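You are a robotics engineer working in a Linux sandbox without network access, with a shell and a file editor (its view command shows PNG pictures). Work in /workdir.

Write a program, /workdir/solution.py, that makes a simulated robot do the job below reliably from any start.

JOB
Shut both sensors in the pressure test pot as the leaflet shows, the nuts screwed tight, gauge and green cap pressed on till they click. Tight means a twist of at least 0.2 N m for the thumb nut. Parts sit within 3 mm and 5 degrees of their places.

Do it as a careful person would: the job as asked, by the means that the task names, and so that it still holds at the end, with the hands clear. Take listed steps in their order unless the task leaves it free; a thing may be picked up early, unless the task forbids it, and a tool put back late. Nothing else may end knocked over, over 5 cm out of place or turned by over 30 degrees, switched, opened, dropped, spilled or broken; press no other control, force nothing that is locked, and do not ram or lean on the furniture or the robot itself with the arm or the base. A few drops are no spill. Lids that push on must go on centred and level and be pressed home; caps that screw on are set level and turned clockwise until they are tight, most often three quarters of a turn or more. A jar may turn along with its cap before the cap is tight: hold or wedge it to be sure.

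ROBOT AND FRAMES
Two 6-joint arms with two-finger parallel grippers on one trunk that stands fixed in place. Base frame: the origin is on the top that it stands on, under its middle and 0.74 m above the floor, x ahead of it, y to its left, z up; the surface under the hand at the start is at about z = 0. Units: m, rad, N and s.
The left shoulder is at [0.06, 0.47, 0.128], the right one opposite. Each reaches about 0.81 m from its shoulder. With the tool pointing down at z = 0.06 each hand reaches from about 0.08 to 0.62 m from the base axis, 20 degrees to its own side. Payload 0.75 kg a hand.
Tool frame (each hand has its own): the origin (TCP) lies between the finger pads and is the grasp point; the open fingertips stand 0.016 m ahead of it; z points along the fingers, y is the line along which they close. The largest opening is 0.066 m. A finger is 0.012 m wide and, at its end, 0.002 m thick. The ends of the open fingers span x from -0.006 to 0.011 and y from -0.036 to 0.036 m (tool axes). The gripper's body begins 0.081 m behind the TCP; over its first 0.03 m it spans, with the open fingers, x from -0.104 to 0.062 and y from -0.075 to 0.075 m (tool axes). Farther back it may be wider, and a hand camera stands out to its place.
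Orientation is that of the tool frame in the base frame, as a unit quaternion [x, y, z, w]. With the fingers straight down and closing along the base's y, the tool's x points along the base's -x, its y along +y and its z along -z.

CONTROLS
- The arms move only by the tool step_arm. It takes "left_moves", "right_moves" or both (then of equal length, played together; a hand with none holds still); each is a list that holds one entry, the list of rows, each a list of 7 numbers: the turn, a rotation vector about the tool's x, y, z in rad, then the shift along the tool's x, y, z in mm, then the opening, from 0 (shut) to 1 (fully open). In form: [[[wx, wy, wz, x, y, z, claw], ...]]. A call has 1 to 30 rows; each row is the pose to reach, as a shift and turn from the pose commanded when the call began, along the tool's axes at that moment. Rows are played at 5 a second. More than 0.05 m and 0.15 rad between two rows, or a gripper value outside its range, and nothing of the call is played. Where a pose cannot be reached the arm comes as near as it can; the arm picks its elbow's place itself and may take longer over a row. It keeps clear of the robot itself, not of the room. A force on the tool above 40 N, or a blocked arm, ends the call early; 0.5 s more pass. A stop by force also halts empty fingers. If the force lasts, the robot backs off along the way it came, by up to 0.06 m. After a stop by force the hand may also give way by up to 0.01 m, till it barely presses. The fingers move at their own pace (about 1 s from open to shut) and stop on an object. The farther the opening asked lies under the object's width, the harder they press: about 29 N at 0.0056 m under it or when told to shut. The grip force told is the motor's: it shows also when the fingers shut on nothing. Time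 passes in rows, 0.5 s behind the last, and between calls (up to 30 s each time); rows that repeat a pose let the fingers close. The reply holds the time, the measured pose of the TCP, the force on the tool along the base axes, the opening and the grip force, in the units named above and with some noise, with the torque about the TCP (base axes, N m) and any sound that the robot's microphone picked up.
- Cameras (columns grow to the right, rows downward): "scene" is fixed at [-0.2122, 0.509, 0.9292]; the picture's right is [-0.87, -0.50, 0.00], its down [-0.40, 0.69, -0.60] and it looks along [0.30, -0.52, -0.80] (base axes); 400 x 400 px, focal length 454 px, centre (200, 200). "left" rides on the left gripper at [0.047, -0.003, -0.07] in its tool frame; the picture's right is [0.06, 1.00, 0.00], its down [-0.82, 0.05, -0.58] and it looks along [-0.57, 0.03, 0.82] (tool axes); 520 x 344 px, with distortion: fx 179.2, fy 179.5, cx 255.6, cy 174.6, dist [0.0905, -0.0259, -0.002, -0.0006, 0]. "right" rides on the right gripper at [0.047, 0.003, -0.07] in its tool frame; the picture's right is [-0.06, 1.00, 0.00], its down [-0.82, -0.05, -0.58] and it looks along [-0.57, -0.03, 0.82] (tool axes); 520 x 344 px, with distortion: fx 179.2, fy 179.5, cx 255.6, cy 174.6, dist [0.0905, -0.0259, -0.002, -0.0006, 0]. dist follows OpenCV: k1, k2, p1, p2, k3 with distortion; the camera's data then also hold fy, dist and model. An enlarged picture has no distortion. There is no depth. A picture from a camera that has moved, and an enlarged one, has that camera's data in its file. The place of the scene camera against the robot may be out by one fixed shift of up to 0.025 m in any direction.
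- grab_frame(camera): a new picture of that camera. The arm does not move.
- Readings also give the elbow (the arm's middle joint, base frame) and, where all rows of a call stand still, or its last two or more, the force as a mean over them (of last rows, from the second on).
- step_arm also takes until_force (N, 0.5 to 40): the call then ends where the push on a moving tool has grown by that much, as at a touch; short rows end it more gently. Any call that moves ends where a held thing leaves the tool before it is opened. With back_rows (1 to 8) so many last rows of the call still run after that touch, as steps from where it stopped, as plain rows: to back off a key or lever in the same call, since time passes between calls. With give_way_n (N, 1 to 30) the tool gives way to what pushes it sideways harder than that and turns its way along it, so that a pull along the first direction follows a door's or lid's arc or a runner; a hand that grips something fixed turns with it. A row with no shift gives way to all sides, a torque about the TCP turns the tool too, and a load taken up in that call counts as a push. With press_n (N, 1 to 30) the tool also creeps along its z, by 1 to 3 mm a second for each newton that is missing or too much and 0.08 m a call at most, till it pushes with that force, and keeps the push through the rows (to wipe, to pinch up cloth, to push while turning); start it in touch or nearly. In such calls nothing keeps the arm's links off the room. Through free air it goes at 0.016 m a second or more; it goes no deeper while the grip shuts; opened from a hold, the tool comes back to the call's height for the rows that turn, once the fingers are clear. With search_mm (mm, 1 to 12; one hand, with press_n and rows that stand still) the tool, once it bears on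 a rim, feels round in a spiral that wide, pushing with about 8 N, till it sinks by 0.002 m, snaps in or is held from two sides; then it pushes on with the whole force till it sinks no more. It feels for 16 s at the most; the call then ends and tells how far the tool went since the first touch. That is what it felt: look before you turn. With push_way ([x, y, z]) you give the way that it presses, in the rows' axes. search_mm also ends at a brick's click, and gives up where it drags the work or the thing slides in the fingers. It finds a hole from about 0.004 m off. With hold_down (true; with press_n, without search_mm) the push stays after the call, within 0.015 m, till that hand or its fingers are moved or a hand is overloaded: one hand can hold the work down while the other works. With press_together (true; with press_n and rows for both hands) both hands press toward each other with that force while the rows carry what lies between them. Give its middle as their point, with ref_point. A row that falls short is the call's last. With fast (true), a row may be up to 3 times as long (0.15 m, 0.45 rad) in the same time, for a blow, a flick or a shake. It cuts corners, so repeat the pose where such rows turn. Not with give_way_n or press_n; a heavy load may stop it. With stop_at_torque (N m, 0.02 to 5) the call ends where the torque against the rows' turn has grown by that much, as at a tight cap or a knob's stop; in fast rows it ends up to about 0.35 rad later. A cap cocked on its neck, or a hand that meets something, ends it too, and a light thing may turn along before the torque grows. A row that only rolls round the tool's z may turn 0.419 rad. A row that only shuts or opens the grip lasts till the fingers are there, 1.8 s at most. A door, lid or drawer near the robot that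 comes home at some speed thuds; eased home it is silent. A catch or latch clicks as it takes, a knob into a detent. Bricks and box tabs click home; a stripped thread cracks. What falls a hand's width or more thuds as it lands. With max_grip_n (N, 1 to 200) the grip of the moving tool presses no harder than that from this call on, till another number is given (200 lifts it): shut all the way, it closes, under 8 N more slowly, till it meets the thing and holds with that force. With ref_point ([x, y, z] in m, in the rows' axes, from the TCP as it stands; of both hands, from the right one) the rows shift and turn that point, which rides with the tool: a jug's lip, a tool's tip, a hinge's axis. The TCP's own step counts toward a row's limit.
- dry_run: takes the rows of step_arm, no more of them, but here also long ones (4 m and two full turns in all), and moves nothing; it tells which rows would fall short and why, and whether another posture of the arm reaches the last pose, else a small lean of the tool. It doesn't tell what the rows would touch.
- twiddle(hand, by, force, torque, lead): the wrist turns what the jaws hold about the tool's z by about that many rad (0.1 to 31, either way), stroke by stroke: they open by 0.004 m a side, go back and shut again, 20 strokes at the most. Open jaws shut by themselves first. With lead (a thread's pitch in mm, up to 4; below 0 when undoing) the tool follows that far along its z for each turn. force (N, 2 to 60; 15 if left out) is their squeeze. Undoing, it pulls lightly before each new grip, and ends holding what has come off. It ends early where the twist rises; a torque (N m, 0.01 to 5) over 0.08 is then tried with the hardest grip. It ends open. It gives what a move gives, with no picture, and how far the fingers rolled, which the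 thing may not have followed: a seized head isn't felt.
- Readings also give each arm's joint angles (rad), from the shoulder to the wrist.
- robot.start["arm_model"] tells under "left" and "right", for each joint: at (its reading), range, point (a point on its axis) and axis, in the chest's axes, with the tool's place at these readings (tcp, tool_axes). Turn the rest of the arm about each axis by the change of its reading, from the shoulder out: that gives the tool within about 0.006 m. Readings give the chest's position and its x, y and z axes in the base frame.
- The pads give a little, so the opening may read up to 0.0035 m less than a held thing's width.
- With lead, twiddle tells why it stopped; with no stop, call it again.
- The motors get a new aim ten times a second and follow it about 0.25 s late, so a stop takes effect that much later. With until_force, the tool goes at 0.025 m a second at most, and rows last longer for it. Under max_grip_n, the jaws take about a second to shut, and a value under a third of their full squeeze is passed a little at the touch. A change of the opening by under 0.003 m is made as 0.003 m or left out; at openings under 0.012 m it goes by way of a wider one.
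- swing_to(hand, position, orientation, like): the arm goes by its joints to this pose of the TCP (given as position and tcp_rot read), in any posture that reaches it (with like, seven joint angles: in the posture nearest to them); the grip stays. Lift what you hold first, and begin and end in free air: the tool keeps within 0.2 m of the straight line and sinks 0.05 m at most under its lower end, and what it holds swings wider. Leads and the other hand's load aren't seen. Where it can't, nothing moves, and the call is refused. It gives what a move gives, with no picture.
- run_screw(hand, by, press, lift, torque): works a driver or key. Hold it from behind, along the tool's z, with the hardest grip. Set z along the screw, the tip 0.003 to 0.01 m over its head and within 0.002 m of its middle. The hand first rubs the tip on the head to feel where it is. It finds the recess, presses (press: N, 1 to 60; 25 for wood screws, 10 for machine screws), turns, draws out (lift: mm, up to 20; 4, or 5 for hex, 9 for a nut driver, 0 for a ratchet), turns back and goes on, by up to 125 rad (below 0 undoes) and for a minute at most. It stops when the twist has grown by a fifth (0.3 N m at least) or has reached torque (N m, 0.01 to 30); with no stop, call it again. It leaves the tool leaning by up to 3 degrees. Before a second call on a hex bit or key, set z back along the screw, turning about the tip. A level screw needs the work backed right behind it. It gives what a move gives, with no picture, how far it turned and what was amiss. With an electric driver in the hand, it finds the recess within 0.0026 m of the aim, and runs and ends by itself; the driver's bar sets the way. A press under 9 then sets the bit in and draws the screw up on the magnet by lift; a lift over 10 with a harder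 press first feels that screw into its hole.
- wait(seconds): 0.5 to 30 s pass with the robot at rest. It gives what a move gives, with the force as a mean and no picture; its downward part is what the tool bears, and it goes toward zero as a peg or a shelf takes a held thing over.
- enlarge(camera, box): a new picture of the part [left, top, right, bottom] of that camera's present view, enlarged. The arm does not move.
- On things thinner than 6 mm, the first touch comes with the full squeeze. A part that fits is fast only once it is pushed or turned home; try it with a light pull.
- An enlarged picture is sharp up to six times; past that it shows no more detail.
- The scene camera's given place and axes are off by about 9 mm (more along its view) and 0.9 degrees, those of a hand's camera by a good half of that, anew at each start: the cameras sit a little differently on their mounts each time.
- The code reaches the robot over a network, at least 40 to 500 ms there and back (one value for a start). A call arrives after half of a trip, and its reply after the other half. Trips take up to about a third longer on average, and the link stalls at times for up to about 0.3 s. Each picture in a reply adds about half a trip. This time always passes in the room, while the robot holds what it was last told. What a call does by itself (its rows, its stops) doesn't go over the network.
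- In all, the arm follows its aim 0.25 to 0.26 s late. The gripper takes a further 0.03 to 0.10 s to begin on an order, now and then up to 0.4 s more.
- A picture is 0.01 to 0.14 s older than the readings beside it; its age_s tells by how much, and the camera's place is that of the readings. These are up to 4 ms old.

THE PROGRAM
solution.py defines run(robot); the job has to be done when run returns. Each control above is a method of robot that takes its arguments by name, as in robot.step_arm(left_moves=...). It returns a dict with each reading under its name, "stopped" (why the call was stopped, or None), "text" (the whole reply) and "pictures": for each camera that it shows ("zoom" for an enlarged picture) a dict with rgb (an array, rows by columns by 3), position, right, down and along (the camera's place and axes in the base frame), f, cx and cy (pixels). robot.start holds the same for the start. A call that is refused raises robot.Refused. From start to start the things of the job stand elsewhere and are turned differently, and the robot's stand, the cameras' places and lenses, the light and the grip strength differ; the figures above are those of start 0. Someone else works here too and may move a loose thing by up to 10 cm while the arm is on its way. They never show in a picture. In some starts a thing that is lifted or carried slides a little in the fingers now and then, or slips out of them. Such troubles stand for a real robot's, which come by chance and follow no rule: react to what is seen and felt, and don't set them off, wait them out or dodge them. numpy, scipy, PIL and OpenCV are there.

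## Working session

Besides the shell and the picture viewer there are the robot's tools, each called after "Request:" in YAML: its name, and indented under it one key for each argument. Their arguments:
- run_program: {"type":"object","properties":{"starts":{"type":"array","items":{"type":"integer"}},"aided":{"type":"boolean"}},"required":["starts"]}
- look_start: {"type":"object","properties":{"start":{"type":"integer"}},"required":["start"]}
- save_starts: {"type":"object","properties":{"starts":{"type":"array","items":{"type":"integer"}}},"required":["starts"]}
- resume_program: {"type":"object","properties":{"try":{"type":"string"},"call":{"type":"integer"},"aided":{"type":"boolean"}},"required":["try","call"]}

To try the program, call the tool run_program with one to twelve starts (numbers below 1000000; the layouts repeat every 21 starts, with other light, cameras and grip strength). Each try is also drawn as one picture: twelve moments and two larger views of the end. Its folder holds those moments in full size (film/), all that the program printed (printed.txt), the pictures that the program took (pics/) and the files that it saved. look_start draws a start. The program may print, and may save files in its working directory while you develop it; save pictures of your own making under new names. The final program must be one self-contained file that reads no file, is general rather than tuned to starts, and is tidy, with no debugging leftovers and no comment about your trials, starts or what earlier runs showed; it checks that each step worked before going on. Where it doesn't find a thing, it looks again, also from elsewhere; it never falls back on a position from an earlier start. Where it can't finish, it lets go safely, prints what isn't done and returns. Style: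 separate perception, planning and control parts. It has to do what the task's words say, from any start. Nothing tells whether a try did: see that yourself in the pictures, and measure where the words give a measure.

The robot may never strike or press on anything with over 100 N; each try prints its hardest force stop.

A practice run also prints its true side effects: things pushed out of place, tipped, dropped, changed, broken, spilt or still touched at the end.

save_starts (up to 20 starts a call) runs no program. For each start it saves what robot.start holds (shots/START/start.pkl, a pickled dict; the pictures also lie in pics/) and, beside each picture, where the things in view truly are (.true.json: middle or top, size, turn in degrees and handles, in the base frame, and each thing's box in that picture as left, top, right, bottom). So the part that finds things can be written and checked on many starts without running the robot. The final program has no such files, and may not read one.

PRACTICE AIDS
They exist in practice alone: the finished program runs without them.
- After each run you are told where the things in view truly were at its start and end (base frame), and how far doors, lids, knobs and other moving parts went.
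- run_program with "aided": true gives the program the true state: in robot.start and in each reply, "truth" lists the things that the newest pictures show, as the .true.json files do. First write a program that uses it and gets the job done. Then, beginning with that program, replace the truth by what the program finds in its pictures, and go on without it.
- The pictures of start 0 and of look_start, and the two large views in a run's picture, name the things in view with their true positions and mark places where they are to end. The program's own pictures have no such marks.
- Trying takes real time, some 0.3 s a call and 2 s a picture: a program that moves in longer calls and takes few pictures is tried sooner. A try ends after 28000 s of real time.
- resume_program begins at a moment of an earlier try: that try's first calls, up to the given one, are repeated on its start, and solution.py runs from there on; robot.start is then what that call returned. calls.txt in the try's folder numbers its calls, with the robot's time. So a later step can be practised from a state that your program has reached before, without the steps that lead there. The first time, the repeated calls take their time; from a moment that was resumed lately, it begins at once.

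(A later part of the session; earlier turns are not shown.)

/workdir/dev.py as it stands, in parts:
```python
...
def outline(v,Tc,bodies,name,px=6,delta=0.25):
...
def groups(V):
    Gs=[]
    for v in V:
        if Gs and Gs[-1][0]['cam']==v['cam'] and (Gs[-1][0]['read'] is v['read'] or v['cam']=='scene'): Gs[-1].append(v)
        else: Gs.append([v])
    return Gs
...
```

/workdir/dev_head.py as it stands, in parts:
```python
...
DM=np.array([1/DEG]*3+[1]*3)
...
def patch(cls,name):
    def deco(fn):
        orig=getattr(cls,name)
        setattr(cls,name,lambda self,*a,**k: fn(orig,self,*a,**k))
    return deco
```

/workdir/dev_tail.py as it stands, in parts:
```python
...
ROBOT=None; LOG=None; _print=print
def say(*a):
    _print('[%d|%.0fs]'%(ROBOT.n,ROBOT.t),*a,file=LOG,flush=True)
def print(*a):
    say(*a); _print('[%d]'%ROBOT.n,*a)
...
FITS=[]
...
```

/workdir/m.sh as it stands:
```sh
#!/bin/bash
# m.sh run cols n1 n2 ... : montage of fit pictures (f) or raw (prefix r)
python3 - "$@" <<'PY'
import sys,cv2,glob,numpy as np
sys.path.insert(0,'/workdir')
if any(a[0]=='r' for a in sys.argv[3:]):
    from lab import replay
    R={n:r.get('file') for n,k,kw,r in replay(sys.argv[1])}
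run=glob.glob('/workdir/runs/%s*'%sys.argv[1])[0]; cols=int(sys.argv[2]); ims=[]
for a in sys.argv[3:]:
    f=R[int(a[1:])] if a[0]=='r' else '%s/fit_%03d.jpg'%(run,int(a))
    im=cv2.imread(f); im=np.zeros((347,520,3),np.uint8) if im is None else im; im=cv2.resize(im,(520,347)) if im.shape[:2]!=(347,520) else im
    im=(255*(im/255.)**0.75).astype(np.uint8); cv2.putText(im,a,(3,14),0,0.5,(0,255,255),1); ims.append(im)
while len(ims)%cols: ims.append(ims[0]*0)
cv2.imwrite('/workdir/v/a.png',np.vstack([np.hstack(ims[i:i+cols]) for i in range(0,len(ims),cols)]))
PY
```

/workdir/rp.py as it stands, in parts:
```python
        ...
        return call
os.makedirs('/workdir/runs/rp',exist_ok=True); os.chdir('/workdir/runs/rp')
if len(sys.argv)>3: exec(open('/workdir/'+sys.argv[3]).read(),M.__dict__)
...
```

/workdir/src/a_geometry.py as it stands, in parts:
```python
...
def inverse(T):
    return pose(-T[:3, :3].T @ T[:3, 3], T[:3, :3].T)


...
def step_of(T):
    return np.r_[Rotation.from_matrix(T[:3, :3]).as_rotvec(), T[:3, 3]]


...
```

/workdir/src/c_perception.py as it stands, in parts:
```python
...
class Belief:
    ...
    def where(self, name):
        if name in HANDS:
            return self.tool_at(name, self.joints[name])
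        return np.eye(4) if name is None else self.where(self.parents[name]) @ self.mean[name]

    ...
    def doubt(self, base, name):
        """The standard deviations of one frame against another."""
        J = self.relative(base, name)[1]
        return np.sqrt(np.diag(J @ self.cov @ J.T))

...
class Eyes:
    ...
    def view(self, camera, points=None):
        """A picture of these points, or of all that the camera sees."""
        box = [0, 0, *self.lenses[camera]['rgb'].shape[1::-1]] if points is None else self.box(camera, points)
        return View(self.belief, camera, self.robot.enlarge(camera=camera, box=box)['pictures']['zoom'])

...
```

View /workdir/v/a.png

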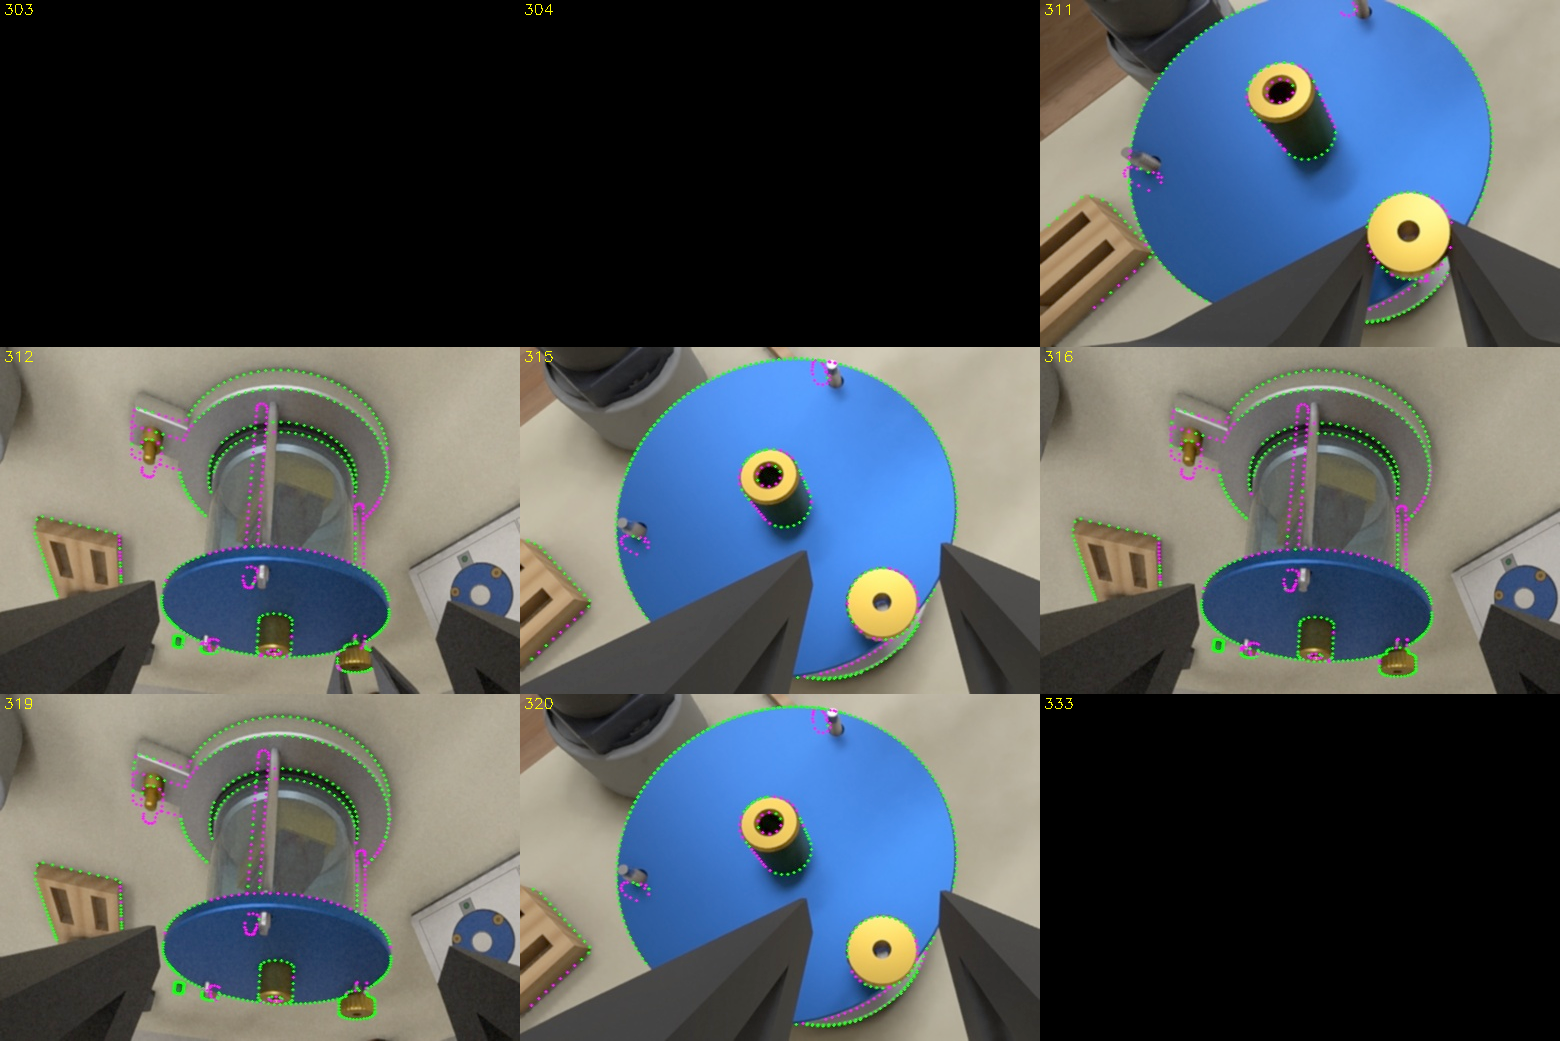

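```bash
cd /workdir; cat > hook.py <<'E'
@patch(Fit,'accept')
def _(orig,self):
    B=self.belief; b0=B.where('base') if 'base' in B.parts else None
    orig(self)
    if b0 is not None and ROBOT.n>275:
        d=step_of(inverse(b0)@B.where('base'))*DM
        say('     accept',self.name,self.count,'%.2f marked %.2f s %.0f'%(self.share,self.marked,self.surprise),'base',d, 'doubt',B.doubt(self.view.frame,'base')*DM)
@patch(Eyes,'good')
def _(orig,self,fit):
    ok=orig(self,fit)
    if ROBOT.n>275 and fit.name=='base': say('     good?',ok,fit.count,'%.2f marked %.2f s %.0f'%(fit.share,fit.marked,fit.surprise),fit.step*DM)
    return ok
E
time python3 rp.py 048_start35 291 hook.py; grep -A60 '^\[279' runs/rp/log.txt | cut -c1-200 | head -50; ./m.sh 048_start35 2 279 280 283 284
```

```text
diverged at 292: step_arm
[279|464s]      good? True 40 0.50 marked 0.54 s 4 [-0.03 -0.05  0.11  1.1  -0.03  0.02]
[279|464s]      accept base 40 0.50 marked 0.54 s 4 base [-0.    0.   -0.    0.04 -0.03 -0.01] doubt [0.09 0.11 0.1  0.28 0.19 0.22]
[279|464s]      good? True 40 0.50 marked 0.54 s 4 [-0.02 -0.05  0.09  1.01 -0.03  0.03]
[279|464s]      accept nut 1 41 0.63 marked 0.00 s 3 base [-0.  0. -0.  0. -0. -0.] doubt [0.09 0.11 0.1  0.28 0.19 0.22]
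[279|464s]      accept lid 208 0.87 marked 0.85 s 15 base [ 0.    0.   -0.    0.06 -0.02  0.01] doubt [0.07 0.08 0.09 0.2  0.15 0.14]
[279|464s]      accept holder 24 0.71 marked 0.71 s 2 base [ 0.   -0.   -0.01  0.03 -0.03  0.  ] doubt [0.06 0.06 0.06 0.15 0.13 0.14]
[279|464s]   look right base:40/0.50/4 nut 1:41/0.63/3
[280|464s]      good? True 281 0.74 marked 0.72 s 2 [ 0.02 -0.02 -0.09  0.27 -0.25  0.09]
[280|464s]      accept base 281 0.74 marked 0.72 s 2 base [ 0.  0. -0.  0. -0.  0.] doubt [0.04 0.04 0.04 0.13 0.1  0.14]
[280|464s]      good? True 281 0.74 marked 0.72 s 2 [-0.   -0.02 -0.05  0.24 -0.24  0.1 ]
[280|464s]      accept nut 1 41 0.76 marked 0.00 s 8 base [-0.   -0.    0.   -0.01  0.    0.  ] doubt [0.04 0.04 0.04 0.13 0.1  0.13]
[280|464s]      accept lower seal 27 0.96 marked 0.00 s 0 base [ 0. -0. -0.  0.  0. -0.] doubt [0.04 0.04 0.04 0.12 0.09 0.13]
[280|464s]      accept barrel 26 1.00 marked 0.00 s 0 base [-0.  0.  0. -0. -0. -0.] doubt [0.04 0.04 0.04 0.12 0.08 0.13]
[280|464s]      accept lid 166 0.74 marked 0.00 s 1 base [ 0. -0.  0. -0.  0.  0.] doubt [0.04 0.04 0.04 0.12 0.08 0.11]
[280|464s]      accept nut 3 21 0.57 marked 0.00 s 0 base [ 0. -0.  0.  0. -0.  0.] doubt [0.04 0.04 0.04 0.12 0.08 0.11]
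[280|464s]      accept cap 44 1.00 marked 0.00 s 1 base [ 0.  0. -0. -0. -0. -0.] doubt [0.04 0.03 0.03 0.12 0.08 0.11]
[280|464s]      accept holder 39 0.85 marked 0.85 s 0 base [-0. -0. -0.  0. -0.  0.] doubt [0.04 0.03 0.03 0.11 0.07 0.11]
[280|464s]   look left base:281/0.74/2 nut 1:41/0.76/8
[280|464s] inspect nut 1 [ 0.61 -0.42 26.04] tilt 0.44 change [ 0.24  0.02  0.09 -0.82 -0.57  0.5 ]
[283|468s]      good? False 28 0.39 marked 0.57 s 1 [-0.01  0.01  0.01  0.15 -0.03  0.11]
[283|468s]      good? False 28 0.39 marked 0.57 s 1 [-0.01  0.01  0.01  0.15 -0.03  0.11]
[283|468s]      good? True 28 0.61 marked 0.21 s 1 [-0.    0.    5.65  0.04  0.96 -0.01]
[283|468s]      accept base 28 0.61 marked 0.21 s 1 base [-0.    0.    5.64  0.04  0.96 -0.  ] doubt [0.07 0.07 0.4  0.33 0.19 0.22]
[283|468s]      good? True 28 0.61 marked 0.21 s 1 [-0.    0.    5.64  0.04  0.95 -0.01]
[283|468s]      accept nut 1 42 0.60 marked 0.00 s 0 base [-0.    0.   -0.02  0.02  0.01 -0.  ] doubt [0.07 0.07 0.4  0.33 0.19 0.21]
[283|468s]      accept lid 186 0.77 marked 0.00 s 15 base [ 0.   -0.    0.41 -0.15 -0.65  0.01] doubt [0.06 0.06 0.31 0.17 0.12 0.13]
[283|468s]      accept holder 24 0.75 marked 0.75 s 0 base [-0.   -0.    0.01  0.01  0.01  0.  ] doubt [0.05 0.06 0.31 0.16 0.12 0.13]
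[283|468s]   look right base:28/0.61/1 nut 1:42/0.60/0
[284|468s]      good? True 293 0.41 marked 0.11 s 3 [-0.02 -0.01 -0.42  0.08 -0.27 -0.  ]
[284|468s]      accept base 293 0.41 marked 0.11 s 3 base [-0.    0.   -0.38  0.04 -0.1  -0.  ] doubt [0.04 0.04 0.14 0.14 0.1  0.13]
[284|468s]      good? True 293 0.41 marked 0.11 s 3 [-0.02 -0.01 -0.39  0.1  -0.24 -0.  ]
[284|468s]      accept nut 1 40 0.72 marked 0.00 s 4 base [-0.    0.   -0.   -0.04  0.    0.  ] doubt [0.04 0.04 0.14 0.14 0.1  0.13]
[284|468s]      accept lower seal 31 0.94 marked 0.00 s 0 base [-0.   -0.    0.    0.01  0.01 -0.  ] doubt [0.04 0.04 0.14 0.14 0.09 0.13]
[284|468s]      accept barrel 28 0.96 marked 0.00 s 0 base [ 0.    0.   -0.   -0.01 -0.   -0.  ] doubt [0.04 0.04 0.14 0.13 0.08 0.13]
[284|468s]      accept lid 172 0.76 marked 0.33 s 2 base [-0.    0.   -0.06  0.02 -0.02 -0.  ] doubt [0.04 0.04 0.12 0.13 0.07 0.11]
[284|468s]      accept nut 3 25 0.48 marked 0.00 s 0 base [ 0.   -0.   -0.    0.01 -0.    0.  ] doubt [0.04 0.03 0.12 0.13 0.07 0.11]
[284|468s]      accept cap 44 1.00 marked 0.00 s 1 base [ 0.    0.   -0.01  0.01 -0.05  0.  ] doubt [0.04 0.03 0.12 0.13 0.07 0.11]
[284|468s]      accept holder 42 0.86 marked 0.86 s 0 base [-0.   -0.    0.    0.    0.01  0.  ] doubt [0.04 0.03 0.12 0.12 0.07 0.11]
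[284|468s]   look left base:293/0.41/3 nut 1:40/0.72/4
[284|468s] inspect nut 1 [ 6.58 -1.41 15.51] tilt 0.30 change [ 0.28 -0.14 -5.46  5.25 -2.89 -0.11]
[286|473s]   peck nut 1 [-0.32  0.04  9.44] F [2.2, 2.8, 1.0]
[287|475s]   peck nut 1 [-1.54  0.01  9.13] F [7.2, 8.0, 4.4]
[289|476s]      good? True 38 0.50 marked 0.20 s 3 [ 0.08 -0.01 -0.01  0.01  0.64 -0.27]
[289|476s]      accept base 38 0.50 marked 0.20 s 3 base [ 0.   -0.   -0.   -0.    0.01  0.  ] doubt [0.08 0.09 0.14 0.29 0.16 0.25]
[289|476s]      good? True 38 0.50 marked 0.20 s 3 [ 0.07 -0.01 -0.01  0.02  0.61 -0.25]
[289|476s]      accept nut 1 38 0.55 marked 0.00 s 0 base [-0. -0. -0. -0. -0.  0.] doubt [0.08 0.09 0.14 0.29 0.16 0.25]
[289|476s]      accept lid 195 0.81 marked 0.00 s 9 base [ 0.   -0.    0.01  0.04  0.01  0.  ] doubt [0.06 0.07 0.14 0.17 0.13 0.13]
[289|476s]      accept holder 25 0.56 marked 0.56 s 0 base [-0.   -0.    0.   -0.01  0.01 -0.  ] doubt [0.05 0.06 0.13 0.15 0.12 0.13]
[289|476s]   look right base:38/0.50/3 nut 1:38/0.55/0
[290|476s]      good? True 295 0.47 marked 0.20 s 1 [-0.   -0.   -0.15 -0.08  0.03  0.  ]
real	0m47.997s
user	0m48.063s
sys	0m0.367s
```

View /workdir/v/a.png

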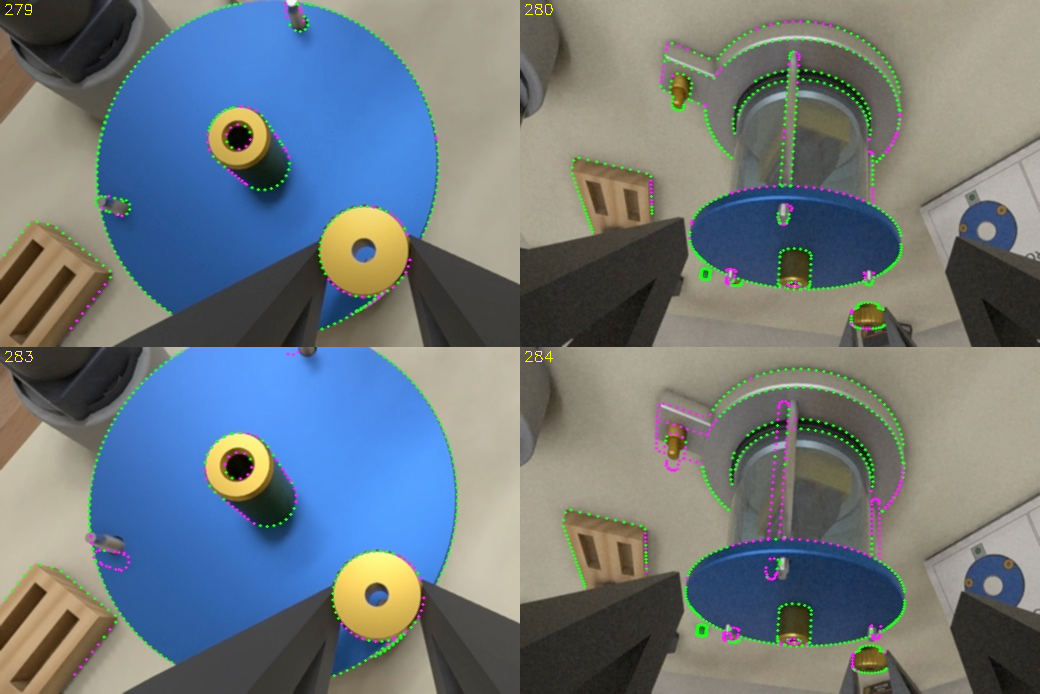

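```bash
cd /workdir; sed -i "s#os.makedirs('/workdir/runs/rp',exist_ok=True); os.chdir('/workdir/runs/rp')#RP='/workdir/runs/rp'+os.environ.get('RP',''); os.makedirs(RP,exist_ok=True); os.chdir(RP)#" rp.py
cat > hook.py <<'E'
@patch(Eyes,'follow')
def _(orig,self,view,name,doubt):
    k=len(FITS); r=orig(self,view,name,doubt); fs=[f for f,ok in FITS[k:]]
    d=lambda f:'%d/%.2f m%d/%.2f st%.2f su%.0f'%(f.count,f.share,f.outline.marks.sum() if hasattr(f,'outline') else 0,f.marked,f.strength,f.surprise)
    a,b=fs[0],fs[-1]
    if a is not b: say('JUMP',r,name,self.belief.parents[name],view.camera,d(a),'->',d(b),np.round(b.step*DM,1))
    elif name=='base': say('BASE',d(a))
    return r
E
export OMP_NUM_THREADS=1 OPENBLAS_NUM_THREADS=1
echo 22 26 27 28 30 31 34 35 | tr ' ' '\n' | xargs -P2 -I{} sh -c 'RP=_{} python3 rp.py 048_start{} 9999 hook.py > /dev/null 2>&1' ; for s in 22 26 27 28 30 31 34 35; do echo == $s $(tail -4 runs/rp_$s/log.txt | head -1 | cut -c1-60); grep 'JUMP True' runs/rp_$s/log.txt | cut -c1-150; done
```

```text
== 22 [757|1513s] DONE? cap [ 0.96 -0.22 -0.53] tilt 0.9 yaw -60.0
[36|80s] JUMP True lower seal left right 146/1.00 m0/0.00 st0.40 su33 -> 141/1.00 m0/0.00 st0.40 su0 [-0.3  0.1 -0.   0.9  2.3  0.5]
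[45|101s] JUMP True lower seal left left 105/0.93 m0/0.00 st0.37 su33 -> 103/1.00 m0/0.00 st0.40 su1 [ 0.5 -0.5 -3.5 -0.8 -2.6 -0.4]
[46|101s] JUMP True lower seal left right 125/0.98 m0/0.00 st0.39 su32 -> 122/0.98 m0/0.00 st0.39 su0 [-0.7  0.4 -0.   0.4  1.4 -0.1]
[299|600s] JUMP True lid right left 142/0.41 m30/0.03 st0.13 su7 -> 144/0.64 m30/0.90 st0.20 su2 [-0.2  0.4  6.3  1.1 -0.6  0.1]
== 26 [756|1433s] DONE? cap [ 0.73 -0.05 -0.56] tilt 0.7 yaw 150.0
[65|154s] JUMP True lower seal left right 143/0.99 m0/0.00 st0.40 su39 -> 137/1.00 m0/0.00 st0.40 su1 [-0.1 -0.  -0.   0.5  3.1  0.5]
[168|333s] JUMP True sensor 2 right right 145/0.20 m90/0.22 st0.07 su12 -> 130/0.75 m98/0.83 st0.29 su4 [-2.6 -7.7 -0.7  3.6 -1.1 -2.7]
[170|339s] JUMP True sensor 2 right right 75/0.39 m54/0.33 st0.15 su1 -> 84/0.81 m55/0.95 st0.30 su2 [ 2.9  5.6  0.6 -3.3  1.5  0.1]
[316|596s] JUMP True nut 1 base right 37/0.11 m0/0.00 st0.04 su1 -> 36/0.92 m0/0.00 st0.37 su1 [-2.4  0.9 -0.  -1.1 -2.5 -0.6]
[343|642s] JUMP True base None right 78/0.38 m6/0.08 st0.12 su1 -> 78/0.49 m6/0.17 st0.16 su0 [ 0.   0.   0.5 -0.9  0.6 -0. ]
== 27 [741|1277s] DONE? cap [ 0.33 -0.09 -0.12] tilt 1.0 yaw -150.
[429|723s] JUMP True base None left 10/0.90 m10/0.75 st0.28 su2 -> 16/0.62 m16/0.62 st0.22 su1 [ 0.  -0.  -3.6  3.1  3.3  0. ]
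[429|723s] JUMP True nut 2 base left 37/0.24 m0/0.00 st0.07 su7 -> 37/0.81 m0/0.00 st0.32 su3 [ 1.6  2.   0.5 -5.4 -4.7 -1.7]
[430|723s] JUMP True nut 2 base right 47/1.00 m0/0.00 st0.38 su32 -> 47/0.98 m0/0.00 st0.38 su1 [-0.6 -1.   0.1  0.2  2.7  2. ]
[492|834s] JUMP True nut 3 right right 35/0.37 m0/0.00 st0.15 su0 -> 32/0.72 m0/0.00 st0.29 su0 [-0.6  0.7 -0.   0.4 -0.4 -2.4]
[727|1261s] JUMP True cap right right 19/0.42 m0/0.00 st0.17 su0 -> 12/0.83 m0/0.00 st0.33 su0 [-0.4  1.  -0.   0.  -0.1 -1.6]
== 28 [695|1418s] DONE? cap [ 0.05 -0.26 -0.22] tilt 0.8 yaw -150.
[36|85s] JUMP True lower seal left right 144/0.94 m0/0.00 st0.37 su52 -> 138/1.00 m0/0.00 st0.40 su1 [-0.2 -0.6  0.   0.2  3.4  0.7]
[41|98s] JUMP True base None left 186/0.40 m63/0.75 st0.06 su11 -> 183/0.49 m64/0.83 st0.08 su1 [-0.   0.  -0.9 -0.2 -1.6 -0.5]
[41|98s] JUMP True lower seal left left 59/0.81 m0/0.00 st0.33 su36 -> 61/0.92 m0/0.00 st0.37 su1 [ 0.1  0.5  0.5 -0.5 -3.3 -0.6]
[363|734s] JUMP True nut 2 right left 22/0.23 m0/0.00 st0.08 su1 -> 19/0.68 m0/0.00 st0.25 su1 [ 0.8 -1.3 -0.  -1.9  1.9  0.1]
[447|909s] JUMP True nut 3 right right 34/0.44 m0/0.00 st0.18 su0 -> 28/0.79 m0/0.00 st0.31 su1 [ 2.9 -3.1  0.   1.3  0.6 -2.9]
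[680|1396s] JUMP True cap right right 26/0.35 m0/0.00 st0.14 su0 -> 25/0.48 m0/0.00 st0.19 su1 [-2.6  0.6  0.  -1.7 -2.1 -2.1]
[686|1407s] JUMP True cap right right 25/0.40 m0/0.00 st0.15 su0 -> 24/0.46 m0/0.00 st0.18 su1 [-4.1 -3.3  0.1 -1.2 -1.7 -1.5]
== 30 [711|1341s] DONE? cap [ 0.74 -0.18 -0.31] tilt 0.5 yaw -160.
[106|212s] JUMP True sensor 1 right right 77/0.39 m51/0.37 st0.15 su1 -> 67/0.72 m46/0.83 st0.28 su1 [-3.2 -1.6  0.  -0.1 -1.5  0.1]
[157|293s] JUMP True sensor 1 base left 47/0.26 m22/0.41 st0.09 su4 -> 43/0.86 m20/1.00 st0.29 su1 [ 0.6 -0.1  0.3  0.   2.2 -3. ]
[175|328s] JUMP True sensor 2 right right 88/0.38 m60/0.47 st0.15 su6 -> 81/0.58 m53/0.74 st0.23 su0 [-0.8  1.2  0.3 -0.9 -1.4  1.7]
[209|392s] JUMP True barrel left left 95/0.13 m0/0.00 st0.03 su3 -> 123/0.57 m0/0.00 st0.16 su4 [-1.3 -2.2  0.2  3.1 -1.9 -7.3]
[470|882s] JUMP True nut 3 right right 41/0.41 m0/0.00 st0.17 su0 -> 34/0.74 m0/0.00 st0.29 su1 [ 0.   3.8 -0.  -0.5 -0.2  0.7]
[474|887s] JUMP True base None right 11/0.27 m11/0.25 st0.11 su1 -> 13/0.46 m13/0.46 st0.17 su0 [ 0.   0.   2.  -3.6  0.9  0. ]
[474|887s] JUMP True nut 3 right right 39/0.41 m0/0.00 st0.16 su0 -> 35/0.69 m0/0.00 st0.27 su2 [ 2.3  4.6  0.  -1.3 -0.1 -2.7]
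[475|887s] JUMP True nut 3 right left 29/0.21 m0/0.00 st0.07 su1 -> 26/0.96 m0/0.00 st0.31 su3 [-1.4 -9.  -0.3  2.1 -0.   3. ]
[479|895s] JUMP True nut 3 right right 34/0.41 m0/0.00 st0.16 su1 -> 32/0.66 m0/0.00 st0.26 su1 [-1.8  3.9  0.  -1.1 -0.5 -3.1]
[483|900s] JUMP True base None right 11/0.36 m11/0.33 st0.14 su1 -> 12/0.50 m12/0.50 st0.20 su0 [ 0.   0.   0.4 -0.7  1.   0. ]
[483|900s] JUMP True nut 3 base right 33/0.42 m0/0.00 st0.17 su0 -> 32/0.84 m0/0.00 st0.34 su1 [ 0.3 -1.  -0.4 -0.5 -1.4 -3.3]
== 31 [696|1220s] DONE? cap [ 0.39 -0.07 -0.14] tilt 1.2 yaw 100.0
[48|94s] JUMP True lower seal base right 49/0.49 m0/0.00 st0.20 su2 -> 26/1.00 m0/0.00 st0.40 su0 [ 1.8 -0.1 -0.   0.5  0.3 -0.3]
[65|124s] JUMP True cradle left right 145/0.29 m145/0.29 st0.11 su2 -> 145/0.67 m145/0.67 st0.26 su1 [-0.4 -4.  -0.3  2.  -0.2 -2.2]
[285|475s] JUMP True nut 1 right right 36/0.39 m0/0.00 st0.16 su3 -> 32/0.78 m0/0.00 st0.31 su4 [-7.4 -3.8 -0.   0.4 -2.6 -2.6]
[286|475s] JUMP True nut 1 right left 37/0.35 m0/0.00 st0.12 su6 -> 32/0.88 m0/0.00 st0.31 su3 [ 6.6  3.6  0.  -0.5  2.6  2.6]
[365|622s] JUMP True nut 2 right right 37/0.41 m0/0.00 st0.16 su0 -> 37/0.81 m0/0.00 st0.32 su1 [-0.3 -2.6  0.   0.4 -0.3 -2.8]
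[554|970s] JUMP True base None right 273/0.26 m136/0.41 st0.08 su4 -> 276/0.73 m140/0.73 st0.19 su2 [ 0.  -0.  -4.5  0.9  5.9  0. ]
[682|1202s] JUMP True cap right right 25/0.44 m0/0.00 st0.16 su0 -> 23/0.57 m0/0.00 st0.21 su0 [ 0.4 -2.4  0.   1.  -0.1 -0.5]
== 34 [1108|1931s] DONE? cap [ 0.26 -0.08 -0.3 ] tilt 1.2 yaw -120
[255|455s] JUMP True upper seal left right 153/0.79 m0/0.00 st0.32 su54 -> 153/0.88 m0/0.00 st0.35 su0 [ 1.5 -1.7  0.6  0.1 -0.3  0.8]
[488|834s] JUMP True upper seal left right 153/0.46 m0/0.00 st0.19 su20 -> 153/0.80 m0/0.00 st0.32 su0 [ 0.8  2.2 -0.2 -0.5  0.3 -1.5]
[593|999s] JUMP True upper seal left right 154/0.28 m0/0.00 st0.10 su3 -> 153/0.80 m0/0.00 st0.32 su2 [ 1.9  4.  -2.1 -0.5  0.3 -3.5]
[882|1508s] JUMP True nut 3 right right 31/0.23 m0/0.00 st0.09 su1 -> 26/0.73 m0/0.00 st0.29 su1 [ 0.  -0.3 -0.   1.3  0.3 -2.7]
== 35 [769|1304s] DONE? cap [ 0.78 -0.01 -0.5 ] tilt 1.1 yaw -140.
[37|74s] JUMP True lower seal left right 142/0.80 m0/0.00 st0.32 su37 -> 137/0.99 m0/0.00 st0.40 su1 [-0.4 -0.3  0.   0.4  4.3  0.1]
[42|85s] JUMP True lower seal left left 97/0.46 m0/0.00 st0.16 su19 -> 93/0.99 m0/0.00 st0.40 su1 [ 0.4 -0.  -1.  -0.6 -3.9 -0.1]
[106|187s] JUMP True sensor 1 right right 79/0.33 m53/0.34 st0.12 su3 -> 81/0.65 m55/0.78 st0.25 su2 [ 1.2  3.9 -1.2 -1.7  0.3  4.8]
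[154|260s] JUMP True sensor 2 right right 76/0.34 m51/0.31 st0.13 su4 -> 68/0.60 m47/0.55 st0.22 su0 [-0.5  1.7 -0.4 -1.6 -0.7  1.1]
[172|284s] JUMP True sensor 2 base left 46/0.09 m11/0.00 st0.03 su1 -> 45/0.76 m10/0.83 st0.27 su0 [ 0.1 -0.2  1.  -1.5  0.6 -2.2]
[283|468s] JUMP True base None right 28/0.39 m14/0.57 st0.10 su1 -> 28/0.61 m14/0.21 st0.22 su1 [-0.   0.   5.6  0.   1.  -0. ]
[296|485s] JUMP True nut 1 right left 38/0.39 m0/0.00 st0.14 su2 -> 35/0.71 m0/0.00 st0.26 su2 [ 2.5 -6.3 -0.   1.   0.7  0.7]
[311|507s] JUMP True base None right 44/0.27 m18/0.11 st0.09 su3 -> 46/0.61 m17/0.24 st0.23 su0 [-0.   0.   1.4  0.1  1.2 -0. ]
[320|513s] JUMP True nut 1 base right 35/0.37 m0/0.00 st0.15 su1 -> 34/0.76 m0/0.00 st0.31 su3 [-4.4 -4.1 -0.   0.6 -1.4 -3.9]
[336|543s] JUMP True base None left 27/0.07 m26/0.04 st0.02 su1 -> 18/0.56 m13/0.54 st0.19 su2 [0.  0.  3.3 5.4 4.8 0. ]
[337|543s] JUMP True base None right 273/0.13 m148/0.16 st0.02 su7 -> 284/0.71 m164/0.72 st0.17 su5 [ 0.1 -0.  -9.4 -5.9 -4.5  0.3]
```

```bash
cd /workdir; grep -h 'look.*nut' runs/048_start30/log.txt | sed -n '60,75p' | cut -c1-100; python3 - <<'E'
import cv2,numpy as np
ims=[]
for run,n,box in (('048_start35',277,None),('048_start35',272,None),('048_start30',468,None),('048_start30',463,None),('048_start30',470,None),('048_start30',475,None)):
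    im=cv2.imread('runs/%s/fit_%03d.jpg'%(run,n))
    print(run,n,None if im is None else im.shape)
    ims.append(np.zeros((347,520,3),np.uint8) if im is None else cv2.resize(im,(520,347)))
cv2.imwrite('v/a.png',np.vstack([np.hstack(ims[:3]),np.hstack(ims[3:])]))
E
```

```text
[545|1031s]   look left base:259/0.68/1 nut 1:31/0.77/0
[550|1042s]   look left base:257/0.72/0 nut 1:31/0.65/0
[557|1056s]   look left base:256/0.77/0 nut 1:47/0.85/1
[562|1070s]   look right base:58/0.66/1 nut 2:34/0.76/1
[563|1070s]   look left base:279/0.68/3 nut 2:44/0.84/1
[568|1081s]   look left base:279/0.72/0 nut 2:44/0.82/0
[573|1093s]   look left base:279/0.71/0 nut 2:42/0.86/0
[580|1105s]   look left base:280/0.67/0 nut 2:20/0.90/1
[584|1115s]   look right !base:0/0.00/0 nut 3:33/0.76/2
[585|1115s]   look left base:258/0.72/1 nut 3:47/0.98/0
[590|1126s]   look left base:258/0.69/0 nut 3:47/0.87/1
[595|1137s]   look left base:254/0.72/0 nut 3:47/0.87/0
[602|1150s]   look left base:260/0.71/0 nut 3:45/1.00/0
[606|1161s]   look right base:93/0.55/2 nut 1:39/0.92/1
[607|1161s]   look left base:256/0.75/0 nut 1:47/0.89/0
[617|1178s]   look left base:256/0.71/0 nut 1:22/0.91/0
048_start35 277 (347, 520, 3)
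048_start35 272 (347, 520, 3)
048_start30 468 (347, 520, 3)
048_start30 463 (347, 520, 3)
048_start30 470 (347, 520, 3)
048_start30 475 (347, 520, 3)
```

View /workdir/v/a.png

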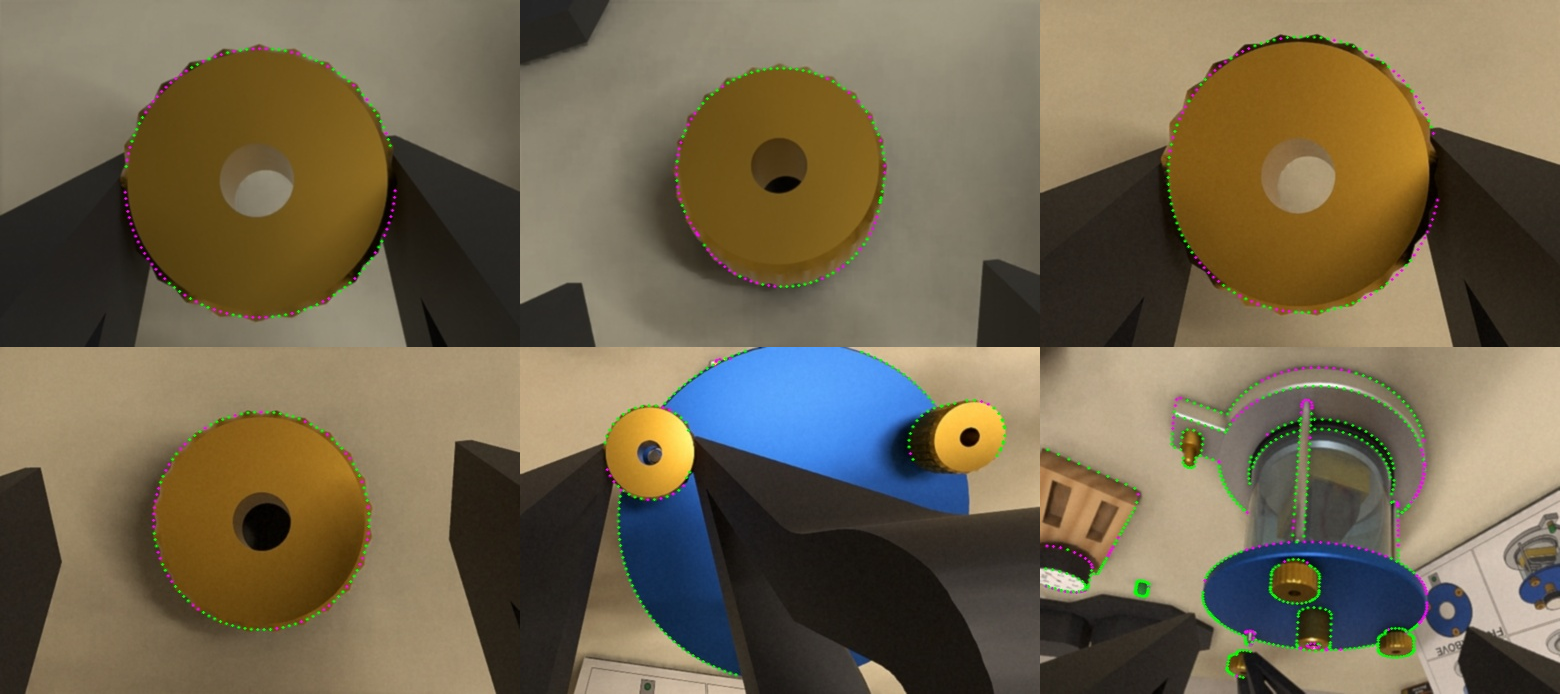

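```bash
cd /workdir; python3 - <<'E'
import re,numpy as np
for s in (22,26,27,28,30,31,34,35):
    R=[]
    for l in open('runs/rp_%d/log.txt'%s):
        m=re.match(r'\[(\d+).*BASE (\d+)/([\d.]+) m(\d+)/([\d.]+)',l)
        if m: R.append([float(x) for x in m.groups()])
    R=np.array(R); big=R[R[:,3]>=40]
    o=np.argsort(big[:,4]/big[:,2])[:4]
    print(s,len(R),len(big),'share pct',np.percentile(big[:,2],[0,5,50]),'ratio',[(int(big[i,0]),int(big[i,1]),big[i,2],int(big[i,3]),big[i,4]) for i in o])
E
grep -h 'JUMP False' runs/rp_*/log.txt | awk '{print $4,$5}' | sort | uniq -c
```

```text
22 140 126 share pct [0.6    0.6225 0.72  ] ratio [(198, 131, np.float64(0.6), 44, np.float64(0.36)), (756, 158, np.float64(0.65), 71, np.float64(0.45)), (735, 159, np.float64(0.63), 68, np.float64(0.51)), (230, 216, np.float64(0.65), 111, np.float64(0.54))]
26 142 121 share pct [0.52 0.6  0.74] ratio [(174, 208, np.float64(0.74), 61, np.float64(0.64)), (214, 144, np.float64(0.9), 43, np.float64(0.79)), (151, 267, np.float64(0.83), 107, np.float64(0.74)), (141, 306, np.float64(0.84), 154, np.float64(0.76))]
27 141 122 share pct [0.51   0.6905 0.75  ] ratio [(430, 274, np.float64(0.7), 144, np.float64(0.61)), (270, 262, np.float64(0.71), 119, np.float64(0.65)), (418, 275, np.float64(0.76), 138, np.float64(0.7)), (249, 165, np.float64(0.8), 68, np.float64(0.74))]
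28 137 120 share pct [0.53  0.57  0.715] ratio [(686, 105, np.float64(0.68), 50, np.float64(0.54)), (694, 158, np.float64(0.68), 69, np.float64(0.58)), (676, 182, np.float64(0.58), 84, np.float64(0.5)), (137, 412, np.float64(0.69), 226, np.float64(0.61))]
30 138 128 share pct [0.44   0.6335 0.7   ] ratio [(213, 131, np.float64(0.6), 67, np.float64(0.48)), (697, 142, np.float64(0.77), 51, np.float64(0.67)), (245, 236, np.float64(0.68), 120, np.float64(0.6)), (255, 256, np.float64(0.64), 134, np.float64(0.57))]
31 131 116 share pct [0.62  0.65  0.735] ratio [(195, 240, np.float64(0.7), 117, np.float64(0.58)), (678, 178, np.float64(0.67), 84, np.float64(0.56)), (164, 202, np.float64(0.72), 40, np.float64(0.62)), (682, 153, np.float64(0.64), 70, np.float64(0.57))]
34 256 190 share pct [0.48 0.66 0.72] ratio [(1099, 87, np.float64(0.68), 45, np.float64(0.49)), (1107, 135, np.float64(0.64), 58, np.float64(0.47)), (1091, 131, np.float64(0.63), 64, np.float64(0.47)), (1095, 104, np.float64(0.65), 51, np.float64(0.51))]
35 155 133 share pct [0.4  0.47 0.73] ratio [(284, 293, np.float64(0.41), 167, np.float64(0.11)), (296, 295, np.float64(0.4), 168, np.float64(0.11)), (312, 296, np.float64(0.44), 163, np.float64(0.13)), (302, 292, np.float64(0.44), 165, np.float64(0.13))]
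    122 base None
      4 cap right
      1 cradle None
      1 upper seal
```

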